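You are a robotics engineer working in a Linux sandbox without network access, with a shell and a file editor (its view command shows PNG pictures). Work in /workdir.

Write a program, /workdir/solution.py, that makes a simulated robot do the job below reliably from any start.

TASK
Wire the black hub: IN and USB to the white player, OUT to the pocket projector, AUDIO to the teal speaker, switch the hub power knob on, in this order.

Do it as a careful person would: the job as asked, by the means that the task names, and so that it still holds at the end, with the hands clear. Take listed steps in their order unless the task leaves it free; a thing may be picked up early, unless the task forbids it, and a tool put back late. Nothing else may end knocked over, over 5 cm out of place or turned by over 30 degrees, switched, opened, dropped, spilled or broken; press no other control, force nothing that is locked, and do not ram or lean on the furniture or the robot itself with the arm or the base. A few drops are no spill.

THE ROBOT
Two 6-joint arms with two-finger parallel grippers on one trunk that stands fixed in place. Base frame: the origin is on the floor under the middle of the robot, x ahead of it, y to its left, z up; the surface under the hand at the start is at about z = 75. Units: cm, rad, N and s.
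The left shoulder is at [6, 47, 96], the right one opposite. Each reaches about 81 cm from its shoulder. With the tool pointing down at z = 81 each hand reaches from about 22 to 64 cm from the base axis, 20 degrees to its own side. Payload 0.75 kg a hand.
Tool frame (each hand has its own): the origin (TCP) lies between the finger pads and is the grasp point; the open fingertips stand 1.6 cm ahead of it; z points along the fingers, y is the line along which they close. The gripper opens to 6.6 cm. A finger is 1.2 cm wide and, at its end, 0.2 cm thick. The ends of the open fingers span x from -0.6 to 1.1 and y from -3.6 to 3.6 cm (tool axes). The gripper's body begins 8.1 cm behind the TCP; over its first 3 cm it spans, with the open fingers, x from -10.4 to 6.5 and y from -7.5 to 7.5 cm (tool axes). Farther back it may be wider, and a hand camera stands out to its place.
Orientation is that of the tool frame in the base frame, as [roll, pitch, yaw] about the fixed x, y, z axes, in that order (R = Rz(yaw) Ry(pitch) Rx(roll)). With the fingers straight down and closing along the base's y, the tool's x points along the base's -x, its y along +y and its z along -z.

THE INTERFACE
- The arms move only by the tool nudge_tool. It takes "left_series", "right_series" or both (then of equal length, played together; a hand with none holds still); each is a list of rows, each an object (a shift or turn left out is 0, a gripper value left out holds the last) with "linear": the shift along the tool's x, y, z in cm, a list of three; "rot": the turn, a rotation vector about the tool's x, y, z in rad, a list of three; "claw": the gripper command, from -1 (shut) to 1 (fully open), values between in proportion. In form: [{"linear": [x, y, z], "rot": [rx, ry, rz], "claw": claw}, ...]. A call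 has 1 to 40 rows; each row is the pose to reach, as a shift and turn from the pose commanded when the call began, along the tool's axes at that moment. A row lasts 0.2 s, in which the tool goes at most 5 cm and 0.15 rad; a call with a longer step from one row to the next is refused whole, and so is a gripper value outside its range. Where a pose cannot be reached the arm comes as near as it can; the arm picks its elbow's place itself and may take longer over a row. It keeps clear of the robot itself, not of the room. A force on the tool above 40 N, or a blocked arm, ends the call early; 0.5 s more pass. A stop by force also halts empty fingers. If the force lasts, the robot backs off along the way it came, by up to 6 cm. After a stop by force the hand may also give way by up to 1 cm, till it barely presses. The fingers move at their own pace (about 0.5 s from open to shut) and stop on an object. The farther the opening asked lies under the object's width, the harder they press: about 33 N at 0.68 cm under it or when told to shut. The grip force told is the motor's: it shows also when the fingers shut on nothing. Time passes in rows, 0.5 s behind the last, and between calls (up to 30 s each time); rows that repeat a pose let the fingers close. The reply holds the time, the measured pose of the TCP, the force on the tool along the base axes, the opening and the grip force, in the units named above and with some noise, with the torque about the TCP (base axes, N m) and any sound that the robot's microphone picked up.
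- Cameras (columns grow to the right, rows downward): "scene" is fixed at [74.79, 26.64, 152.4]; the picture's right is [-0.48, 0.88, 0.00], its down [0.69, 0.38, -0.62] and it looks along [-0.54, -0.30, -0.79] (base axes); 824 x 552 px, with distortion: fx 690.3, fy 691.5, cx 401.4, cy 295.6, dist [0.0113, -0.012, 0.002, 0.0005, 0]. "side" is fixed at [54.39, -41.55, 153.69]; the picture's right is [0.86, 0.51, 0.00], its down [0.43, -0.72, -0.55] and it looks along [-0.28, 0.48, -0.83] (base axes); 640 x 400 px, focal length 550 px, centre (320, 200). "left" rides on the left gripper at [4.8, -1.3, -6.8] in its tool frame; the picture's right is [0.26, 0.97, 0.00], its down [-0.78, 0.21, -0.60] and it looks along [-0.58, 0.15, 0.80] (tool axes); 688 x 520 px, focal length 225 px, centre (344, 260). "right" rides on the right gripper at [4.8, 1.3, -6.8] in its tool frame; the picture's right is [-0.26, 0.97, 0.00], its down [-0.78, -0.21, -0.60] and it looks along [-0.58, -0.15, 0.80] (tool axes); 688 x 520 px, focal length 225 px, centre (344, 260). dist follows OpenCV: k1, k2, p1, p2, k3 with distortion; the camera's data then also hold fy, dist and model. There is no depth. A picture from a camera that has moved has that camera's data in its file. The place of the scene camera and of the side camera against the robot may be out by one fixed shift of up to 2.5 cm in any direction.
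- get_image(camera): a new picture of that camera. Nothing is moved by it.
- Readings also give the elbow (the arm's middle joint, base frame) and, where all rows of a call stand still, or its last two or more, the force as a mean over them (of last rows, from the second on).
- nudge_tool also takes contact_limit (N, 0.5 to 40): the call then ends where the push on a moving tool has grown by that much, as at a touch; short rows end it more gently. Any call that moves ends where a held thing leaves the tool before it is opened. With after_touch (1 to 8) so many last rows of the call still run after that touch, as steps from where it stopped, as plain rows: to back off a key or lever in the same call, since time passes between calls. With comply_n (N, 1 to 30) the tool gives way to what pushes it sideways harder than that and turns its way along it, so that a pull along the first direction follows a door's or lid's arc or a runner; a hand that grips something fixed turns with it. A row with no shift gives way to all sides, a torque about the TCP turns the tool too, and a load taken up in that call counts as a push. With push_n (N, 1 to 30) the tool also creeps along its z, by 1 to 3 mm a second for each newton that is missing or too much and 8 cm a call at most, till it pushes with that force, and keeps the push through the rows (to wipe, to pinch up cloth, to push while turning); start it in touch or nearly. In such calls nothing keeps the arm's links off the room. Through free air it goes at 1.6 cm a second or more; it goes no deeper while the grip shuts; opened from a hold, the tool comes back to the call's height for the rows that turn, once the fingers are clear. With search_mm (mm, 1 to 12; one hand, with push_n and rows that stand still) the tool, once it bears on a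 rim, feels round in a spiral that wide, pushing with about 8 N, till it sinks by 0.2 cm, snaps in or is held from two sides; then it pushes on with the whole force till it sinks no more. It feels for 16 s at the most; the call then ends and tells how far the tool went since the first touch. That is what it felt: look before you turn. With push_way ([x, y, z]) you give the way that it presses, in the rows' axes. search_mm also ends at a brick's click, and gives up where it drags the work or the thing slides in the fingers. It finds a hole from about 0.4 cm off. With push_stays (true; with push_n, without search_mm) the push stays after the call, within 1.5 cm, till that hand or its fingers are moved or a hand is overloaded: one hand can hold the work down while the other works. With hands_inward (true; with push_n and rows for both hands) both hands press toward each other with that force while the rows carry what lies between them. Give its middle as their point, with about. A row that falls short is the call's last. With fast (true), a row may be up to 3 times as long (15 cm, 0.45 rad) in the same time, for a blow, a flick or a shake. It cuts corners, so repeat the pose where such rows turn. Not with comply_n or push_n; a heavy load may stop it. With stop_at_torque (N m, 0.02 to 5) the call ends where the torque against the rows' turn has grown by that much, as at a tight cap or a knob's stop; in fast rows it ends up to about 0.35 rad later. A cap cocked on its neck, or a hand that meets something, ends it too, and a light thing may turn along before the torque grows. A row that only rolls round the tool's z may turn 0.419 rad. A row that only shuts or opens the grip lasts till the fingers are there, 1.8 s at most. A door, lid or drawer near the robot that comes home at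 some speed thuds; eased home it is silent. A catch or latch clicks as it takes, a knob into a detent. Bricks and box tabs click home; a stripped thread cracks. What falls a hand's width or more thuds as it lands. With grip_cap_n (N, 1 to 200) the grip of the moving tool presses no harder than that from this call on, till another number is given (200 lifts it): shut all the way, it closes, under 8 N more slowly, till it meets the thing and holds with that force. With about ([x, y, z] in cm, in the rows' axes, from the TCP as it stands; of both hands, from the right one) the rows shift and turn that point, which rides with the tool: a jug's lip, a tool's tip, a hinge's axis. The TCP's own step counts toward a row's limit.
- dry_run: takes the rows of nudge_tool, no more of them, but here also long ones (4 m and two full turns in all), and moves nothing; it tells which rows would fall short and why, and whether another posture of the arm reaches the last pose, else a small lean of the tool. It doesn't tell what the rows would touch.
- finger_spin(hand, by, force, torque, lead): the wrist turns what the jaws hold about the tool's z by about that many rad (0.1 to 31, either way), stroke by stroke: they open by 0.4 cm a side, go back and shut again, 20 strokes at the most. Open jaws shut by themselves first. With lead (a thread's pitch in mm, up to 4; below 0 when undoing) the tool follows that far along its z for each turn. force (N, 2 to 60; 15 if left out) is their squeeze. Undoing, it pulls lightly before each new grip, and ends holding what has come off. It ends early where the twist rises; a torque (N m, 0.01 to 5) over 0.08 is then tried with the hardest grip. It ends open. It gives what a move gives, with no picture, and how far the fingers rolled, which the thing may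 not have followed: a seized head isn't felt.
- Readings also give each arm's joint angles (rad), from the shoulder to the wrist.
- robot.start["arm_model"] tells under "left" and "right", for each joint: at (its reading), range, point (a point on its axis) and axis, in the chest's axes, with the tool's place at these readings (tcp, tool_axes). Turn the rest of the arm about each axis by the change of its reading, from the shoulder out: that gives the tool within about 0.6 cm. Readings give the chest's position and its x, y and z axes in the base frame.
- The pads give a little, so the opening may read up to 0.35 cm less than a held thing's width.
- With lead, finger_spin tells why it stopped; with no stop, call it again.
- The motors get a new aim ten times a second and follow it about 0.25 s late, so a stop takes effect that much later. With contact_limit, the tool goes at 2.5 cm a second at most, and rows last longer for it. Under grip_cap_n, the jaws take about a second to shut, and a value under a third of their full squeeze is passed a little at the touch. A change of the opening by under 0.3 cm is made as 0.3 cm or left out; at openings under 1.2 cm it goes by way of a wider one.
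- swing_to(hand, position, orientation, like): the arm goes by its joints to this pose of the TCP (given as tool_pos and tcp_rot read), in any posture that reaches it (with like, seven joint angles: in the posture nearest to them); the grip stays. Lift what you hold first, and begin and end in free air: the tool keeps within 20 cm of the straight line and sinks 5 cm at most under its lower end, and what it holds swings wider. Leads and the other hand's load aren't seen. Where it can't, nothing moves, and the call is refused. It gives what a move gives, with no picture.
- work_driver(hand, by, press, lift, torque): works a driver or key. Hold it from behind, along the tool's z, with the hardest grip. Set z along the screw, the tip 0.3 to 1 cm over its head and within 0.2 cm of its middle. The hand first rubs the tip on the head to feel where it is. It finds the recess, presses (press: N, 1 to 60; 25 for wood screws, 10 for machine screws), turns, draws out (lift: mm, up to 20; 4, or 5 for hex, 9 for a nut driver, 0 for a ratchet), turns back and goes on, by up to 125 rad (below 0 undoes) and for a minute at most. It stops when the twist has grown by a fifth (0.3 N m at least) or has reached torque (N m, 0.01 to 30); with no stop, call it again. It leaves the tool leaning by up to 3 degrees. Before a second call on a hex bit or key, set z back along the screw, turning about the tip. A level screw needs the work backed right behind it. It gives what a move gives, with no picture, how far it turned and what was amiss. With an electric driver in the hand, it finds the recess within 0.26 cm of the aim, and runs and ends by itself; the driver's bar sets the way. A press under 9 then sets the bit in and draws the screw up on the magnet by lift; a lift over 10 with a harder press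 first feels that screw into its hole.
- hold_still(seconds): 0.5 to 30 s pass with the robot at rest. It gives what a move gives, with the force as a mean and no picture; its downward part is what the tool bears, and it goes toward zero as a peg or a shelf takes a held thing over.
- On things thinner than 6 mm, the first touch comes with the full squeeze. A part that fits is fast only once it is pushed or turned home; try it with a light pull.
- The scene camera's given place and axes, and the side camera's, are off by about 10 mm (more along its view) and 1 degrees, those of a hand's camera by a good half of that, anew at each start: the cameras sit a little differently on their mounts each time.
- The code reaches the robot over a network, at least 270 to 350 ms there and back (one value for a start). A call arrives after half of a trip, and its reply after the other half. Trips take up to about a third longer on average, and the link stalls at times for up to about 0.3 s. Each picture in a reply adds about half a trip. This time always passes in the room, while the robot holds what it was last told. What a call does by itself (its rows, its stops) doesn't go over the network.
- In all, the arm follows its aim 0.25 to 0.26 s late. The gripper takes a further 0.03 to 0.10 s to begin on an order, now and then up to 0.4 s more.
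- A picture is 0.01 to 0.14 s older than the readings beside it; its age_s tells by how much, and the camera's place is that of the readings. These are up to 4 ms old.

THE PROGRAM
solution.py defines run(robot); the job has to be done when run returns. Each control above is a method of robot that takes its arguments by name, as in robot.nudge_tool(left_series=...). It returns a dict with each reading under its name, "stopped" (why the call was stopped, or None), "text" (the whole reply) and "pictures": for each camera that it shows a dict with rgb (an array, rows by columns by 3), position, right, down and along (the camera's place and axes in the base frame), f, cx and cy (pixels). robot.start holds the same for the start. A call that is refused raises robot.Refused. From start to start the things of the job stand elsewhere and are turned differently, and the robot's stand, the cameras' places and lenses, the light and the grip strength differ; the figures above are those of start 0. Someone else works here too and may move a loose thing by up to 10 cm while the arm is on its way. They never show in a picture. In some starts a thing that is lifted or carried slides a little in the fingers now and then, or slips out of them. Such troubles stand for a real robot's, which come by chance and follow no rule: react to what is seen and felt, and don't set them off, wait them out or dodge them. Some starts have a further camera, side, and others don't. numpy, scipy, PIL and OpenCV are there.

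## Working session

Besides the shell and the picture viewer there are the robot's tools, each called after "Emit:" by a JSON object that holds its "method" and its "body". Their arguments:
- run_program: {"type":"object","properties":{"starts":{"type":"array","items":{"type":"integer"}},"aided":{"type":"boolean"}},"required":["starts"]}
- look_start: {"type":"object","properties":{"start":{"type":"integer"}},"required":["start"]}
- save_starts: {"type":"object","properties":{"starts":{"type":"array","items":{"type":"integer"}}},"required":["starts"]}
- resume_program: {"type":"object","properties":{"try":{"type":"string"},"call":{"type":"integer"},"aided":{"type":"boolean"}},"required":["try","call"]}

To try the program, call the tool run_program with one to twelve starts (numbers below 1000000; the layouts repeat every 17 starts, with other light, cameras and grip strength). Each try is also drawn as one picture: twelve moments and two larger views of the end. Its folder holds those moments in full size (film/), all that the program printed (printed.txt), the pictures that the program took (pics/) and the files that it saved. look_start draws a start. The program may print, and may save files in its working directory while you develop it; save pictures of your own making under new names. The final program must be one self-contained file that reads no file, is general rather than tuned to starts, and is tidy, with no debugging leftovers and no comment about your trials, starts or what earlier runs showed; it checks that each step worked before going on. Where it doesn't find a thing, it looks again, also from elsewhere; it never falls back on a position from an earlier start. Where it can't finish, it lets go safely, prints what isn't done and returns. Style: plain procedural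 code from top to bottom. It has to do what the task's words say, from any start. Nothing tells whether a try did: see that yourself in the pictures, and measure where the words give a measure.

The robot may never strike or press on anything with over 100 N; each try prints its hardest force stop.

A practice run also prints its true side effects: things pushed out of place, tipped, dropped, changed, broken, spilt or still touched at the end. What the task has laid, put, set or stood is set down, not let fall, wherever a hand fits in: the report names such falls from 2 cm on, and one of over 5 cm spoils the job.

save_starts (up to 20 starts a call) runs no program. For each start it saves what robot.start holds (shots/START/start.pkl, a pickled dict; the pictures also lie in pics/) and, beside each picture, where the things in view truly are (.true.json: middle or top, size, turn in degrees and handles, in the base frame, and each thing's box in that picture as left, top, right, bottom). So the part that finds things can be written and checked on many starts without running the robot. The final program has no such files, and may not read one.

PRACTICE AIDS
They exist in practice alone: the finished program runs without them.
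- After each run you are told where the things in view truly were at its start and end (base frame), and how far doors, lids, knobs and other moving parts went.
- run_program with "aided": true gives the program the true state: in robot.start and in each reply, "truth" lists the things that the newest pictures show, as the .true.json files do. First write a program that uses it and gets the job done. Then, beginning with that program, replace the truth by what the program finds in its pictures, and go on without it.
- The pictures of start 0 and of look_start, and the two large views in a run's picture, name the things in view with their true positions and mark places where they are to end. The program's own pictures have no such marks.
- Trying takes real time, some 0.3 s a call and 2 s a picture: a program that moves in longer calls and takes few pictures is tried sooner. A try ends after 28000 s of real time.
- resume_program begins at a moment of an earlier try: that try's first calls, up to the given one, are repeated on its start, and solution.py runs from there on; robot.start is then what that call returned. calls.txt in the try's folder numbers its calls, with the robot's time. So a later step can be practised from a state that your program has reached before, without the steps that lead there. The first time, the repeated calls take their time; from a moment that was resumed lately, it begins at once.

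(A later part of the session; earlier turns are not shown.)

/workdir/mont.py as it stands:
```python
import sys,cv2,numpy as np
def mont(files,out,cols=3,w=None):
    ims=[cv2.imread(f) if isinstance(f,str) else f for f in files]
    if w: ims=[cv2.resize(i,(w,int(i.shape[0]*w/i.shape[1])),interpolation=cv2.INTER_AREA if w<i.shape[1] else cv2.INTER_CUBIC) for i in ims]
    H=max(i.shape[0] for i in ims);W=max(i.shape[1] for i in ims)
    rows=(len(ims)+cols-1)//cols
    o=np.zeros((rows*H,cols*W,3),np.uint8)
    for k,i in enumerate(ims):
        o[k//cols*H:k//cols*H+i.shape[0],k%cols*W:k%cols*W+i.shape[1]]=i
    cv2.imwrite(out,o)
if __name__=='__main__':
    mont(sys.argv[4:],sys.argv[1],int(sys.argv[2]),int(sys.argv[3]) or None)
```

View /workdir/v/a.png

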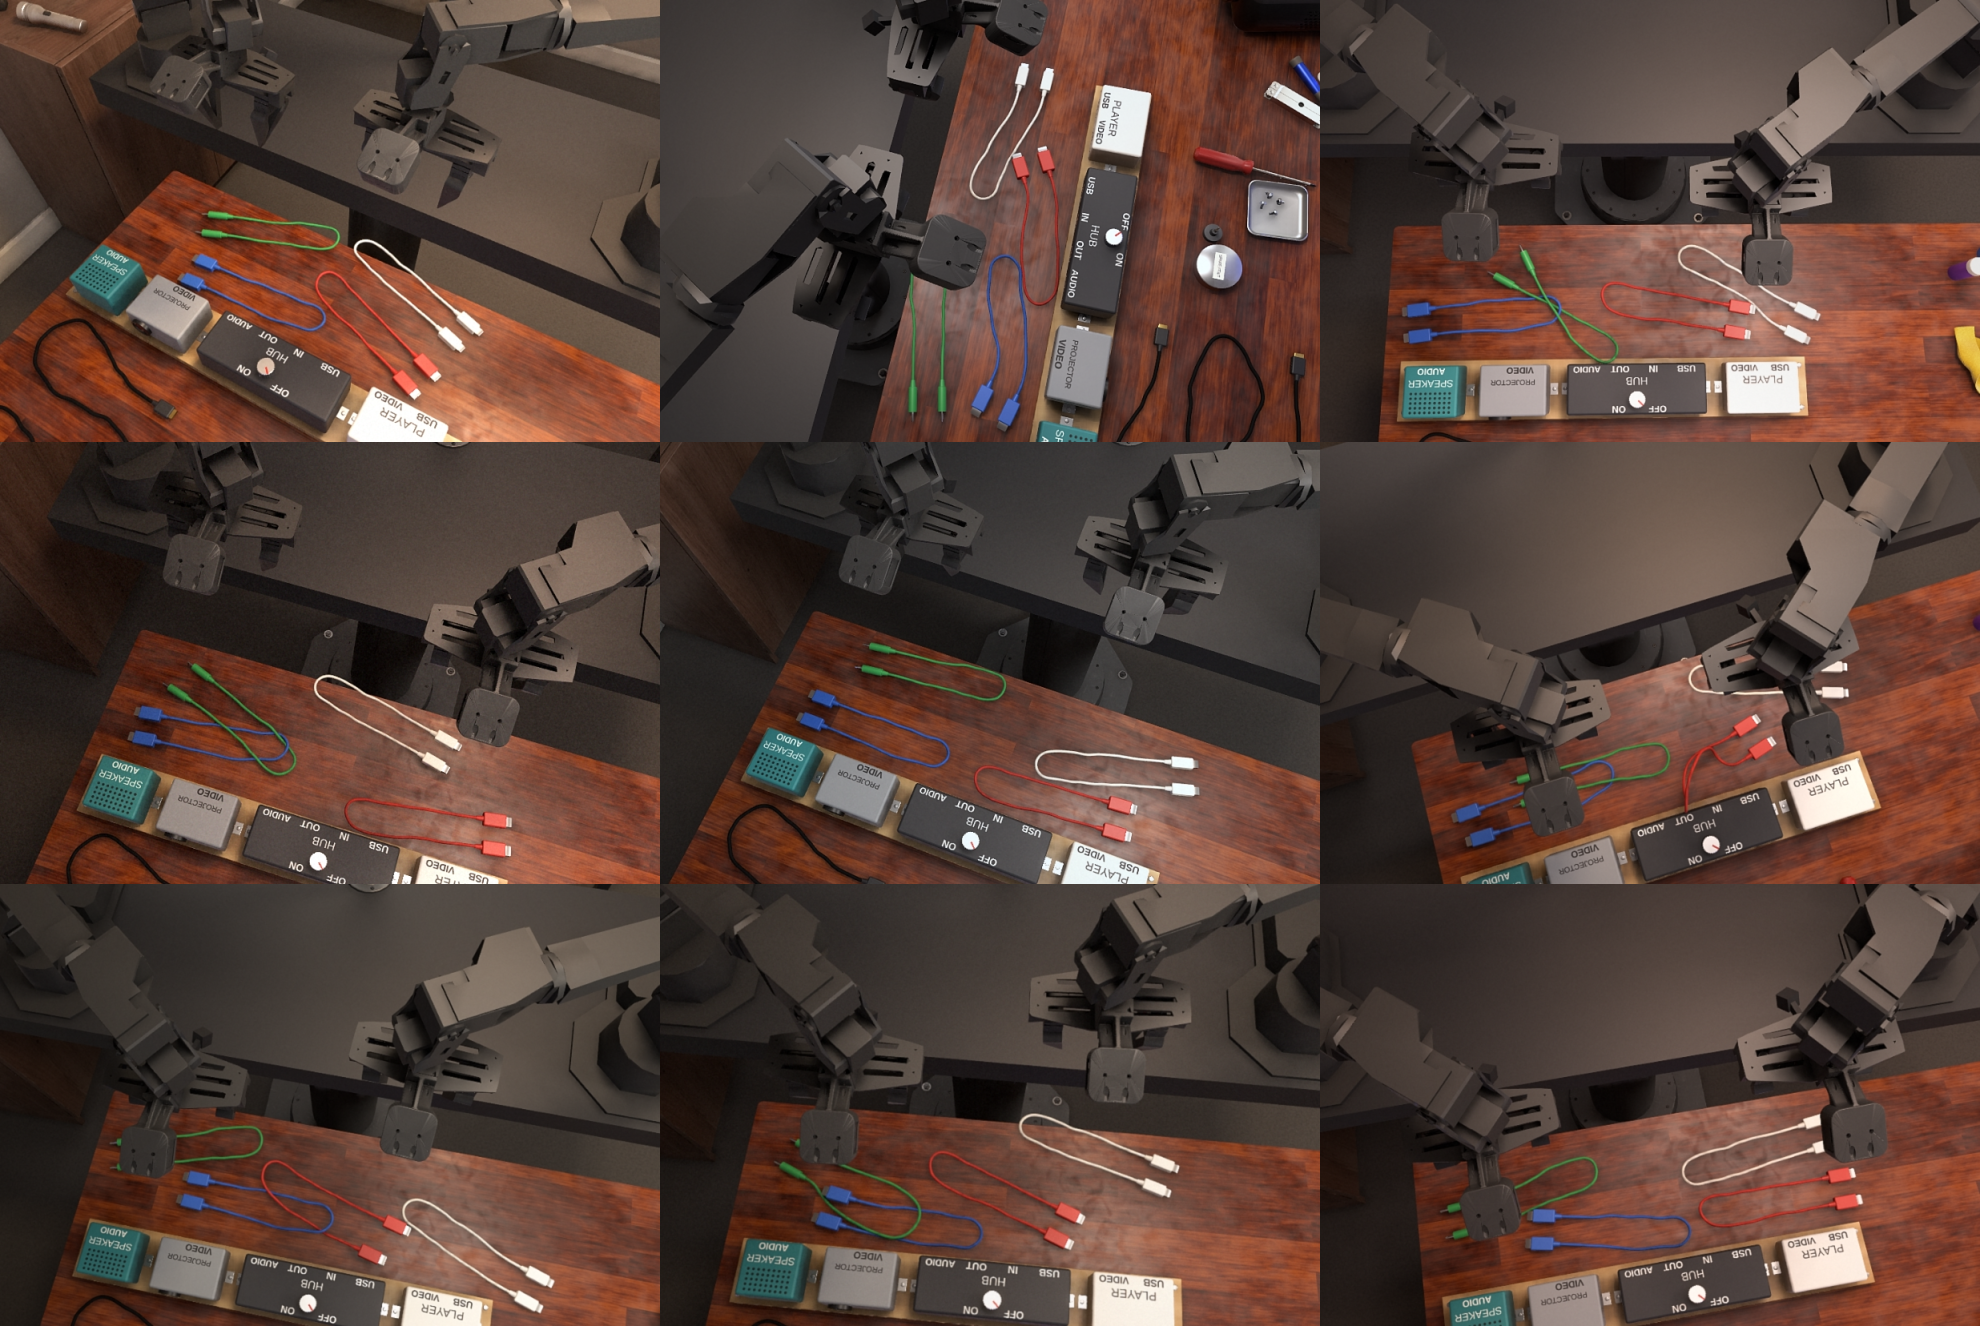

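View /workdir/v/b.png

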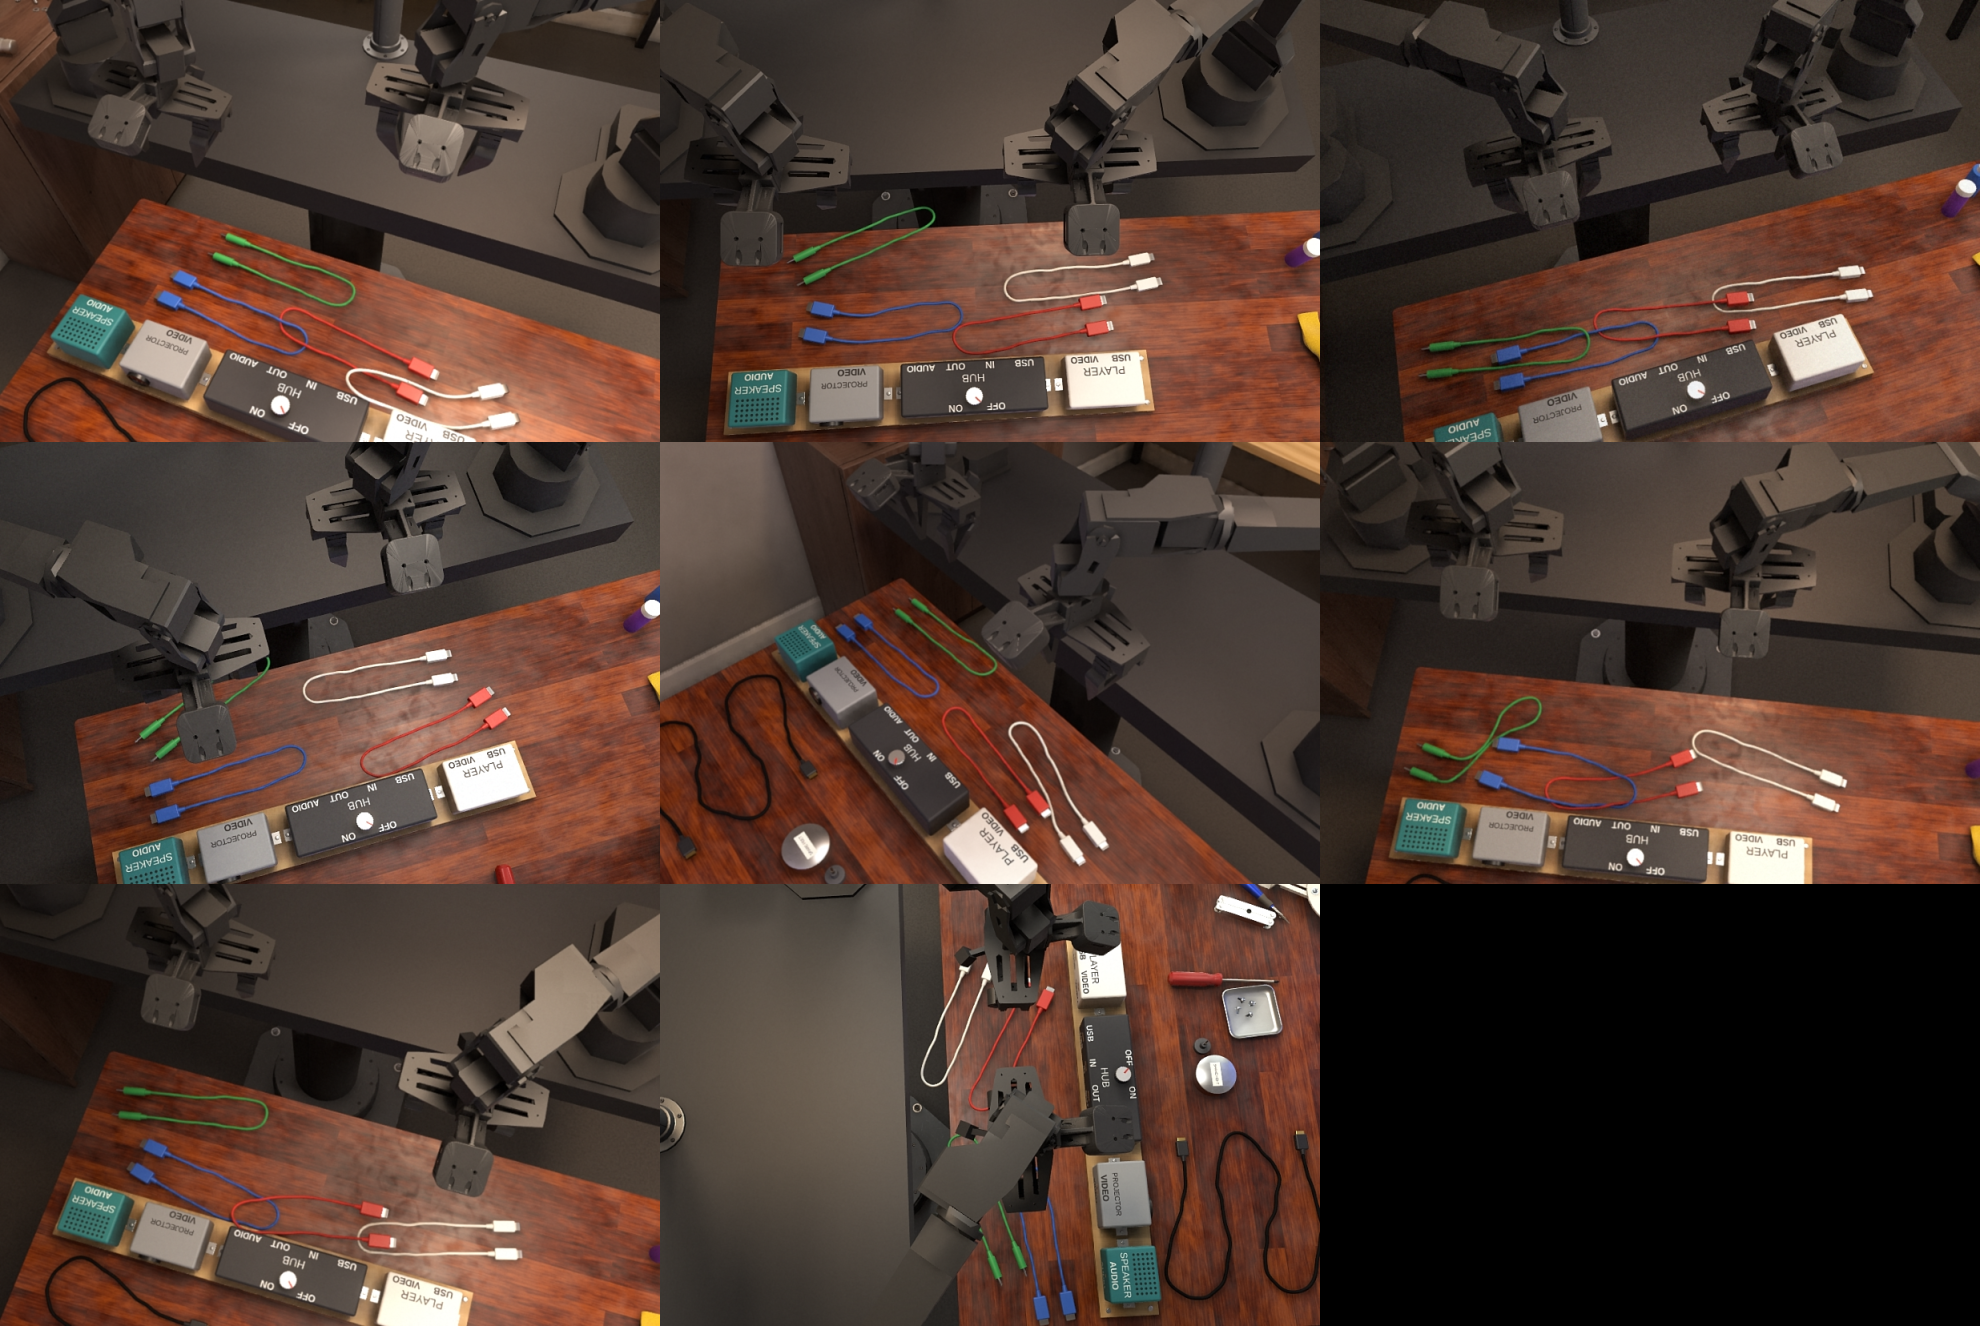

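```bash
cd /workdir; cat > tab.py <<'E'
import json,glob,pickle,sys
for s in (map(int,sys.argv[1:]) if len(sys.argv)>1 else range(17)):
    seen={}
    for f in sorted(glob.glob(f'shots/{s}/pics/*.true.json')):
        for t in json.load(open(f))['things']:
            seen[(t['name'],tuple(t['centre']))]=t
    d=pickle.load(open(f'shots/{s}/start.pkl','rb'))
    print('==',s,list(d['pictures']),d['left_tool_pos'],d['right_tool_pos'],d['chest position'],d['pictures']['scene']['position'], d['pictures']['left']['f'])
    for k in sorted(seen):
        t=seen[k]
        if 'lead' in t['name'] and 'plug' not in t['name']: continue
        print('  ',t['name'],t['centre'],t.get('size',''),t.get('yaw',''),t.get('tilt',''),t.get('foot_top_z',''),t.get('now',''))
E
python3 tab.py
```

```text
== 0 ['scene', 'right', 'left', 'side'] [32.31, 14.35, 104.53] [33.59, -10.6, 104.48] [-0.0, 0.02, 96.01] [ 74.79  26.64 152.4 ] 224.8
   blue video plug [39.0, -17.0, 75.6] [2.0, 1.2, 5.3] -176.0 90 [75.0, 76.2] 
   blue video plug [43.2, -16.7, 75.6] [2.0, 1.2, 5.3] -176.0 90 [75.0, 76.2] 
   green audio plug [29.6, -21.6, 75.6] [1.2, 1.2, 5.8] -159.0 90 [75.0, 76.2] 
   green audio plug [33.5, -20.1, 75.6] [1.2, 1.2, 5.8] -159.0 90 [75.0, 76.2] 
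   hub power knob [52.0, 4.0, 82.0]     0.0
   red video plug [38.1, 22.3, 75.6] [2.0, 1.2, 5.3] -22.0 90 [75.0, 76.2] 
   red video plug [42.0, 20.7, 75.6] [2.0, 1.2, 5.3] -22.0 90 [75.0, 76.2] 
   video lead plug [62.0, -7.0, 75.5] [1.9, 1.0, 3.1] 0.0 90 [75.0, 75.9] 
   white power plug [28.2, 25.3, 75.5] [1.7, 1.1, 5.3] -21.0 90 [75.0, 76.1] 
   white power plug [32.2, 23.8, 75.5] [1.7, 1.1, 5.3] -21.0 90 [75.0, 76.1] 
== 1 ['scene', 'right', 'left', 'side'] [26.56, 11.43, 107.08] [26.11, -12.38, 110.58] [-0.01, 0.01, 96.0] [ 41.7  -24.88 170.01] 224.8
   blue video plug [38.4, -21.3, 75.6] [2.0, 1.2, 5.3] 165.0 90 [75.0, 76.2] 
   blue video plug [42.4, -22.3, 75.6] [2.0, 1.2, 5.3] 165.0 90 [75.0, 76.2] 
   green audio plug [28.7, -23.8, 75.6] [1.2, 1.2, 5.8] -167.0 90 [75.0, 76.2] 
   green audio plug [32.8, -22.8, 75.6] [1.2, 1.2, 5.8] -167.0 90 [75.0, 76.2] 
   hub power knob [52.0, 4.0, 82.0]     0.0
   red video plug [36.8, 14.4, 75.6] [2.0, 1.2, 5.3] 27.0 90 [75.0, 76.2] 
   red video plug [40.5, 16.3, 75.6] [2.0, 1.2, 5.3] 27.0 90 [75.0, 76.2] 
   white power plug [33.8, 30.3, 75.5] [1.7, 1.1, 5.3] -1.0 90 [75.0, 76.1] 
   white power plug [38.0, 30.2, 75.5] [1.7, 1.1, 5.3] -1.0 90 [75.0, 76.1] 
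== 2 ['scene', 'right', 'left', 'side'] [33.12, 12.12, 104.47] [31.22, -16.48, 108.2] [-0.0, -0.01, 96.01] [ 52.18  -4.75 178.1 ] 224.8
   blue video plug [43.0, -35.8, 75.6] [2.0, 1.2, 5.3] -173.0 90 [75.0, 76.2] 
   blue video plug [47.1, -35.3, 75.6] [2.0, 1.2, 5.3] -173.0 90 [75.0, 76.2] 
   green audio plug [35.0, -18.8, 75.6] [1.2, 1.2, 5.8] -64.0 90 [74.8, 76.4] 
   green audio plug [38.2, -22.6, 75.6] [1.2, 1.2, 5.8] -29.0 90 [74.8, 76.4] 
   hub power knob [57.0, -1.0, 82.0]     0.0
   red video plug [43.0, 15.9, 75.6] [2.0, 1.2, 5.3] -11.0 90 [75.0, 76.2] 
   red video plug [47.0, 14.9, 75.6] [2.0, 1.2, 5.3] -10.0 90 [75.0, 76.2] 
   white power plug [43.6, 26.6, 75.5] [1.7, 1.1, 5.3] -27.0 90 [75.0, 76.1] 
   white power plug [47.4, 24.7, 75.5] [1.7, 1.1, 5.3] -27.0 90 [75.0, 76.1] 
== 3 ['scene', 'right', 'left', 'side'] [33.56, 10.78, 104.43] [29.49, -19.49, 109.15] [0.01, 0.0, 96.01] [ 64.2    1.37 171.54] 224.8
   blue video plug [42.7, -33.3, 75.6] [2.0, 1.2, 5.3] -174.0 90 [75.0, 76.2] 
   blue video plug [46.8, -32.7, 75.6] [2.0, 1.2, 5.3] -174.0 90 [75.0, 76.2] 
   green audio plug [33.6, -28.4, 75.6] [1.2, 1.2, 5.8] 159.0 90 [74.9, 76.3] 
   green audio plug [38.0, -30.8, 75.6] [1.2, 1.2, 5.8] 164.0 90 [74.9, 76.3] 
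   hub power knob [57.0, -1.0, 82.0]     0.0
   red video plug [43.1, 22.5, 75.6] [2.0, 1.2, 5.3] 9.0 90 [75.0, 76.2] 
   red video plug [47.2, 23.2, 75.6] [2.0, 1.2, 5.3] 9.0 90 [75.0, 76.2] 
   white power plug [33.0, 12.8, 75.5] [1.7, 1.1, 5.3] -15.0 90 [75.0, 76.1] 
   white power plug [37.1, 11.7, 75.5] [1.7, 1.1, 5.3] -15.0 90 [75.0, 76.1] 
== 4 ['scene', 'right', 'left', 'side'] [27.56, 8.76, 106.6] [31.34, -16.35, 107.07] [0.01, 0.0, 95.99] [ 65.61   5.97 172.28] 224.8
   blue video plug [43.5, -31.9, 75.6] [2.0, 1.2, 5.3] 179.0 90 [75.0, 76.2] 
   blue video plug [47.7, -31.9, 75.6] [2.0, 1.2, 5.3] 179.0 90 [75.0, 76.2] 
   green audio plug [32.0, -27.2, 75.6] [1.2, 1.2, 5.8] -174.0 90 [75.0, 76.2] 
   green audio plug [36.2, -26.7, 75.6] [1.2, 1.2, 5.8] -174.0 90 [75.0, 76.2] 
   hub power knob [57.0, -1.0, 82.0]     0.0
   red video plug [43.5, 17.9, 75.6] [2.0, 1.2, 5.3] 4.0 90 [75.0, 76.2] 
   red video plug [47.7, 18.2, 75.6] [2.0, 1.2, 5.3] 4.0 90 [75.0, 76.2] 
   white power plug [33.8, 25.3, 75.5] [1.7, 1.1, 5.3] 15.0 90 [75.0, 76.1] 
   white power plug [37.9, 26.4, 75.5] [1.7, 1.1, 5.3] 15.0 90 [75.0, 76.1] 
== 5 ['scene', 'right', 'left', 'side'] [32.56, 13.5, 104.52] [32.96, -12.47, 104.5] [-0.01, -0.01, 96.0] [ 44.44  -2.89 177.04] 224.8
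   blue video plug [37.2, -29.6, 75.6] [2.0, 1.2, 5.3] -178.0 90 [75.0, 76.2] 
   blue video plug [41.3, -28.4, 75.6] [2.0, 1.2, 5.3] 180.0 90 [75.0, 76.2] 
   green audio plug [34.7, -19.6, 75.6] [1.2, 1.2, 5.8] 179.0 90 [74.9, 76.2] 
   green audio plug [38.3, -20.0, 75.6] [1.2, 1.2, 5.8] 180.0 90 [74.9, 76.3] 
   hub power knob [52.0, 4.0, 82.0]     0.0
   red video plug [37.2, 15.3, 75.6] [2.0, 1.2, 5.3] 16.0 90 [75.0, 76.2] 
   red video plug [41.3, 16.4, 75.6] [2.0, 1.2, 5.3] 16.0 90 [75.0, 76.2] 
   video lead plug [62.0, -7.1, 75.5] [1.9, 1.0, 3.1] 0.0 90 [75.0, 75.9] 
   white power plug [32.2, 31.5, 75.5] [1.7, 1.1, 5.3] -18.0 90 [75.0, 76.1] 
   white power plug [36.2, 30.2, 75.5] [1.7, 1.1, 5.3] -18.0 90 [75.0, 76.1] 
== 6 ['scene', 'right', 'left', 'side'] [26.23, 12.28, 107.2] [32.77, -13.1, 104.52] [-0.0, 0.01, 95.99] [ 52.57   7.38 178.62] 224.8
   blue video plug [36.5, -17.6, 75.6] [2.0, 1.2, 5.3] 180.0 90 [75.0, 76.2] 
   blue video plug [40.4, -17.6, 75.6] [2.0, 1.2, 5.3] 177.0 90 [75.0, 76.2] 
   green audio plug [32.6, -31.0, 75.6] [1.2, 1.2, 5.8] -163.0 90 [75.0, 76.2] 
   green audio plug [36.6, -29.7, 75.6] [1.2, 1.2, 5.8] -163.0 90 [75.0, 76.2] 
   hub power knob [52.0, 4.0, 82.0]     0.0
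   red video plug [37.7, 14.6, 75.6] [2.0, 1.2, 5.3] -14.0 90 [75.0, 76.2] 
   red video plug [42.9, 11.6, 75.6] [2.0, 1.2, 5.3] -13.0 90 [75.0, 76.2] 
   video lead plug [62.0, -7.0, 75.5] [1.9, 1.0, 3.1] 0.0 90 [75.0, 75.9] 
   white power plug [41.1, 37.2, 75.5] [1.7, 1.1, 5.3] -18.0 90 [75.0, 76.1] 
   white power plug [45.1, 35.9, 75.5] [1.7, 1.1, 5.3] -18.0 90 [75.0, 76.1] 
== 7 ['scene', 'right', 'left', 'side'] [26.3, 12.08, 108.19] [32.94, -12.6, 104.55] [0.0, 0.01, 96.01] [ 58.58   2.21 171.21] 224.8
   blue video plug [38.3, -20.3, 75.6] [2.0, 1.2, 5.3] 169.0 90 [75.0, 76.2] 
   blue video plug [42.4, -21.1, 75.6] [2.0, 1.2, 5.3] 169.0 90 [75.0, 76.2] 
   green audio plug [31.1, -26.8, 75.6] [1.2, 1.2, 5.8] 157.0 90 [75.0, 76.2] 
   green audio plug [35.0, -28.5, 75.6] [1.2, 1.2, 5.8] 157.0 90 [75.0, 76.2] 
   hub power knob [52.0, 4.0, 82.0]     0.0
   red video plug [37.8, 14.3, 75.6] [2.0, 1.2, 5.3] -22.0 90 [75.0, 76.2] 
   red video plug [41.7, 12.7, 75.6] [2.0, 1.2, 5.3] -22.0 90 [75.0, 76.2] 
   video lead plug [62.0, -7.0, 75.5] [1.9, 1.0, 3.1] 0.0 90 [75.0, 75.9] 
   white power plug [28.6, 28.5, 75.5] [1.7, 1.1, 5.3] -18.0 90 [75.0, 76.1] 
   white power plug [32.6, 27.2, 75.5] [1.7, 1.1, 5.3] -18.0 90 [75.0, 76.1] 
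== 8 ['scene', 'right', 'left', 'side'] [31.21, 16.62, 109.83] [31.42, -16.15, 104.61] [-0.01, 0.02, 96.01] [ 49.74  -2.23 176.07] 224.8
   blue video plug [36.8, -16.4, 75.6] [2.0, 1.2, 5.3] 169.0 90 [75.0, 76.2] 
   blue video plug [40.9, -17.2, 75.6] [2.0, 1.2, 5.3] 169.0 90 [75.0, 76.2] 
   green audio plug [32.9, -29.4, 75.6] [1.2, 1.2, 5.8] -174.0 90 [75.0, 76.2] 
   green audio plug [37.1, -29.0, 75.6] [1.2, 1.2, 5.8] -174.0 90 [75.0, 76.2] 
   hub power knob [52.0, 4.0, 82.0]     0.0
   red video plug [38.5, 29.8, 75.6] [2.0, 1.2, 5.3] 0.0 90 [75.0, 76.2] 
   red video plug [42.7, 29.8, 75.6] [2.0, 1.2, 5.3] 0.0 90 [75.0, 76.2] 
   video lead plug [62.0, -7.0, 75.5] [1.9, 1.0, 3.1] 0.0 90 [75.0, 75.9] 
   white power plug [29.4, 28.1, 75.5] [1.7, 1.1, 5.3] 7.0 90 [75.0, 76.1] 
   white power plug [33.6, 28.6, 75.5] [1.7, 1.1, 5.3] 7.0 90 [75.0, 76.1] 
== 9 ['scene', 'right', 'left', 'side'] [29.64, 19.26, 108.75] [33.3, -11.43, 104.49] [-0.02, -0.01, 96.01] [ 75.27  25.78 159.73] 224.8
   blue video plug [36.7, -14.9, 75.6] [2.0, 1.2, 5.3] 174.0 90 [75.0, 76.2] 
   blue video plug [40.8, -15.3, 75.6] [2.0, 1.2, 5.3] 175.0 90 [75.0, 76.2] 
   green audio plug [26.7, -10.8, 75.6] [1.2, 1.2, 5.8] 177.0 90 [75.0, 76.2] 
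   green audio plug [30.9, -11.1, 75.6] [1.2, 1.2, 5.8] 177.0 90 [75.0, 76.2] 
   hub power knob [52.0, 9.0, 82.0]     0.0
   red video plug [37.8, 24.4, 75.6] [2.0, 1.2, 5.3] -7.0 90 [75.0, 76.2] 
   red video plug [42.0, 23.9, 75.6] [2.0, 1.2, 5.3] -7.0 90 [75.0, 76.2] 
   video lead plug [62.0, -2.1, 75.5] [1.9, 1.0, 3.1] 0.0 90 [75.0, 75.9] 
   white power plug [37.7, 34.4, 75.5] [1.7, 1.1, 5.3] 31.0 90 [75.0, 76.1] 
   white power plug [41.3, 36.6, 75.5] [1.7, 1.1, 5.3] 31.0 90 [75.0, 76.1] 
== 10 ['scene', 'right', 'left', 'side'] [31.69, 15.66, 106.93] [31.61, -15.59, 108.76] [0.0, 0.01, 96.0] [ 57.7    3.24 170.13] 224.8
   blue video plug [37.1, -19.1, 75.6] [2.0, 1.2, 5.3] 166.0 90 [75.0, 76.2] 
   blue video plug [41.2, -20.1, 75.6] [2.0, 1.2, 5.3] 166.0 90 [75.0, 76.2] 
   green audio plug [27.9, -22.6, 75.6] [1.2, 1.2, 5.8] -155.0 90 [74.8, 76.4] 
   green audio plug [31.7, -20.8, 75.6] [1.2, 1.2, 5.8] -155.0 90 [74.8, 76.4] 
   hub power knob [52.0, 4.0, 82.0]     0.0
   red video plug [38.1, 23.2, 75.6] [2.0, 1.2, 5.3] 8.0 90 [75.0, 76.2] 
   red video plug [42.3, 23.8, 75.6] [2.0, 1.2, 5.3] 8.0 90 [75.0, 76.2] 
   white power plug [31.4, 31.9, 75.5] [1.7, 1.1, 5.3] 9.0 90 [75.0, 76.1] 
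   white power plug [35.6, 32.6, 75.5] [1.7, 1.1, 5.3] 9.0 90 [75.0, 76.1] 
== 11 ['scene', 'right', 'left', 'side'] [33.41, 11.55, 104.53] [32.27, -14.35, 104.57] [0.01, 0.0, 96.0] [ 76.55 -15.34 165.16] 224.8
   blue video plug [36.9, -24.7, 75.6] [2.0, 1.2, 5.3] 179.0 90 [75.0, 76.2] 
   blue video plug [41.3, -25.0, 75.6] [2.0, 1.2, 5.3] 176.0 90 [75.0, 76.2] 
   green audio plug [32.7, -34.3, 75.6] [1.2, 1.2, 5.8] 171.0 90 [74.9, 76.3] 
   green audio plug [36.8, -35.2, 75.6] [1.2, 1.2, 5.8] 170.0 90 [74.9, 76.3] 
   hub power knob [52.0, -1.0, 82.0]     0.0
   red video plug [38.1, 11.2, 75.6] [2.0, 1.2, 5.3] -10.0 90 [75.0, 76.2] 
   red video plug [42.5, 9.7, 75.6] [2.0, 1.2, 5.3] -9.0 90 [75.0, 76.2] 
   video lead plug [62.0, -12.0, 75.5] [1.9, 1.0, 3.1] 0.0 90 [75.0, 75.9] 
   white power plug [38.6, 30.3, 75.5] [1.7, 1.1, 5.3] -10.0 90 [75.0, 76.1] 
   white power plug [42.8, 29.5, 75.5] [1.7, 1.1, 5.3] -10.0 90 [75.0, 76.1] 
== 12 ['scene', 'right', 'left', 'side'] [26.38, 11.85, 109.93] [33.5, -10.89, 104.47] [0.0, -0.0, 95.99] [ 56.68  -3.9  171.65] 224.8
   blue video plug [38.5, -24.2, 75.6] [2.0, 1.2, 5.3] -178.0 90 [75.0, 76.2] 
   blue video plug [42.6, -24.0, 75.6] [2.0, 1.2, 5.3] -178.0 90 [75.0, 76.2] 
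   green audio plug [29.0, -24.5, 75.6] [1.2, 1.2, 5.8] -154.0 90 [74.9, 76.3] 
   green audio plug [32.8, -22.6, 75.6] [1.2, 1.2, 5.8] -154.0 90 [74.9, 76.3] 
   hub power knob [52.0, 4.0, 82.0]     0.0
   red video plug [37.9, 28.1, 75.6] [2.0, 1.2, 5.3] 17.0 90 [75.0, 76.2] 
   red video plug [41.9, 29.4, 75.6] [2.0, 1.2, 5.3] 17.0 90 [75.0, 76.2] 
   video lead plug [62.0, -7.1, 75.5] [1.9, 1.0, 3.1] 0.0 90 [75.0, 75.9] 
   white power plug [29.2, 23.6, 75.5] [1.7, 1.1, 5.3] -5.0 90 [75.0, 76.1] 
   white power plug [33.4, 23.2, 75.5] [1.7, 1.1, 5.3] -5.0 90 [75.0, 76.1] 
== 13 ['scene', 'right', 'left', 'side'] [36.52, 20.32, 104.52] [33.89, -9.65, 104.41] [0.0, 0.01, 96.01] [ 69.55  42.77 153.57] 224.8
   blue video plug [37.6, -29.2, 75.6] [2.0, 1.2, 5.3] -176.0 90 [75.0, 76.2] 
   blue video plug [41.8, -28.9, 75.6] [2.0, 1.2, 5.3] -176.0 90 [75.0, 76.2] 
   cross bit [67.5, 10.0, 77.1] [0.4, 0.5, 2.6] -90.0 0 [75.8, 78.4] 
   cross-head screwdriver [72.5, 21.4, 76.1] [2.5, 2.2, 18.8] 85.0 90 [75.0, 77.2] 
   green audio plug [26.6, -26.3, 75.6] [1.2, 1.2, 5.8] -175.0 90 [75.0, 76.2] 
   green audio plug [30.7, -26.0, 75.6] [1.2, 1.2, 5.8] -175.0 90 [75.0, 76.2] 
   hub power knob [52.0, 4.0, 82.0]     0.0
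   red video plug [38.5, 20.2, 75.6] [2.0, 1.2, 5.3] -6.0 90 [75.0, 76.2] 
   red video plug [42.7, 19.7, 75.6] [2.0, 1.2, 5.3] -6.0 90 [75.0, 76.2] 
   video lead plug [62.0, -7.1, 75.5] [1.9, 1.0, 3.1] 0.0 90 [75.0, 75.9] 
   white power plug [35.6, 29.0, 75.5] [1.7, 1.1, 5.3] -9.0 90 [75.0, 76.1] 
   white power plug [39.8, 28.4, 75.5] [1.7, 1.1, 5.3] -9.0 90 [75.0, 76.1] 
== 14 ['scene', 'right', 'left', 'side'] [28.05, 6.75, 108.36] [29.8, -19.07, 113.01] [-0.01, 0.01, 96.01] [ 63.94  -1.85 176.4 ] 224.8
   blue video plug [41.0, -23.0, 75.6] [2.0, 1.2, 5.3] 178.0 90 [75.0, 76.2] 
   blue video plug [47.0, -24.8, 75.6] [2.0, 1.2, 5.3] 164.0 89 [75.0, 76.3] 
   green audio plug [43.0, -35.1, 75.6] [1.2, 1.2, 5.8] 165.0 90 [75.0, 76.2] 
   green audio plug [47.1, -36.2, 75.6] [1.2, 1.2, 5.8] 165.0 90 [75.0, 76.2] 
   hub power knob [57.0, -1.0, 82.0]     0.0
   red video plug [40.5, 4.9, 75.6] [2.0, 1.2, 5.3] 27.0 90 [75.0, 76.2] 
   red video plug [45.5, 6.1, 75.6] [2.0, 1.2, 5.3] 19.0 90 [75.0, 76.2] 
   white power plug [41.2, 29.0, 75.5] [1.7, 1.1, 5.3] -17.0 90 [75.0, 76.1] 
   white power plug [45.2, 27.8, 75.5] [1.7, 1.1, 5.3] -17.0 90 [75.0, 76.1] 
== 15 ['scene', 'right', 'left', 'side'] [34.74, 23.13, 104.59] [27.61, -8.16, 107.52] [0.01, 0.0, 95.97] [ 59.    13.66 175.9 ] 224.8
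   blue video plug [43.1, -17.5, 75.6] [2.0, 1.2, 5.3] 172.0 90 [75.0, 76.2] 
   blue video plug [47.5, -18.1, 75.6] [2.0, 1.2, 5.3] 165.0 90 [75.0, 76.2] 
   green audio plug [34.9, -24.4, 75.6] [1.2, 1.2, 5.8] -169.0 90 [75.0, 76.2] 
   green audio plug [39.0, -23.7, 75.6] [1.2, 1.2, 5.8] -169.0 90 [75.0, 76.2] 
   hub power knob [57.0, 9.0, 82.0]     0.0
   red video plug [43.1, 18.1, 75.6] [2.0, 1.2, 5.3] 2.0 90 [75.0, 76.2] 
   red video plug [47.5, 20.5, 75.6] [2.0, 1.2, 5.3] 9.0 90 [75.0, 76.2] 
   white power plug [40.0, 38.5, 75.5] [1.7, 1.1, 5.3] 15.0 90 [75.0, 76.1] 
   white power plug [44.0, 39.6, 75.5] [1.7, 1.1, 5.3] 15.0 90 [75.0, 76.1] 
== 16 ['scene', 'right', 'left', 'side'] [33.39, 11.49, 104.51] [33.57, -10.82, 104.44] [-0.0, -0.0, 96.0] [ 30.42 -21.67 175.38] 224.8
   bit stand [67.5, 10.0, 75.8] [2.8, 2.8, 1.6] -90.0 0 [75.0, 76.6] 
   blue video plug [37.0, -31.0, 75.6] [2.0, 1.2, 5.3] -173.0 90 [75.0, 76.2] 
   blue video plug [41.1, -30.5, 75.6] [2.0, 1.2, 5.3] -173.0 90 [75.0, 76.2] 
   cross bit [67.5, 10.0, 77.1] [0.4, 0.5, 2.6] -90.0 0 [75.8, 78.4] 
   green audio plug [30.1, -24.7, 75.6] [1.2, 1.2, 5.8] -162.0 90 [75.0, 76.2] 
   green audio plug [34.1, -23.4, 75.6] [1.2, 1.2, 5.8] -162.0 90 [75.0, 76.2] 
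   hub power knob [52.0, 4.0, 82.0]     0.0
   red video plug [37.8, 21.8, 75.6] [2.0, 1.2, 5.3] -29.0 90 [75.0, 76.2] 
   red video plug [41.5, 19.8, 75.6] [2.0, 1.2, 5.3] -29.0 90 [75.0, 76.2] 
   video lead plug [62.0, -7.0, 75.5] [1.9, 1.0, 3.1] 0.0 90 [75.0, 75.9] 
   white power plug [28.3, 27.5, 75.5] [1.7, 1.1, 5.3] -25.0 90 [75.0, 76.1] 
   white power plug [32.1, 25.7, 75.5] [1.7, 1.1, 5.3] -25.0 90 [75.0, 76.1] 
```

```bash
cd /workdir; python3 mont.py v/a.png 2 1000 shots/0/pics/000_right.png shots/0/pics/000_left.png shots/9/pics/000_left.png shots/2/pics/000_right.png; python3 mont.py v/b.png 4 480 shots/{0,1,2,3,4,5,6,7,8,9,10,11,12,13,14,15}/pics/000_side.png
```

```text
(no output)
```

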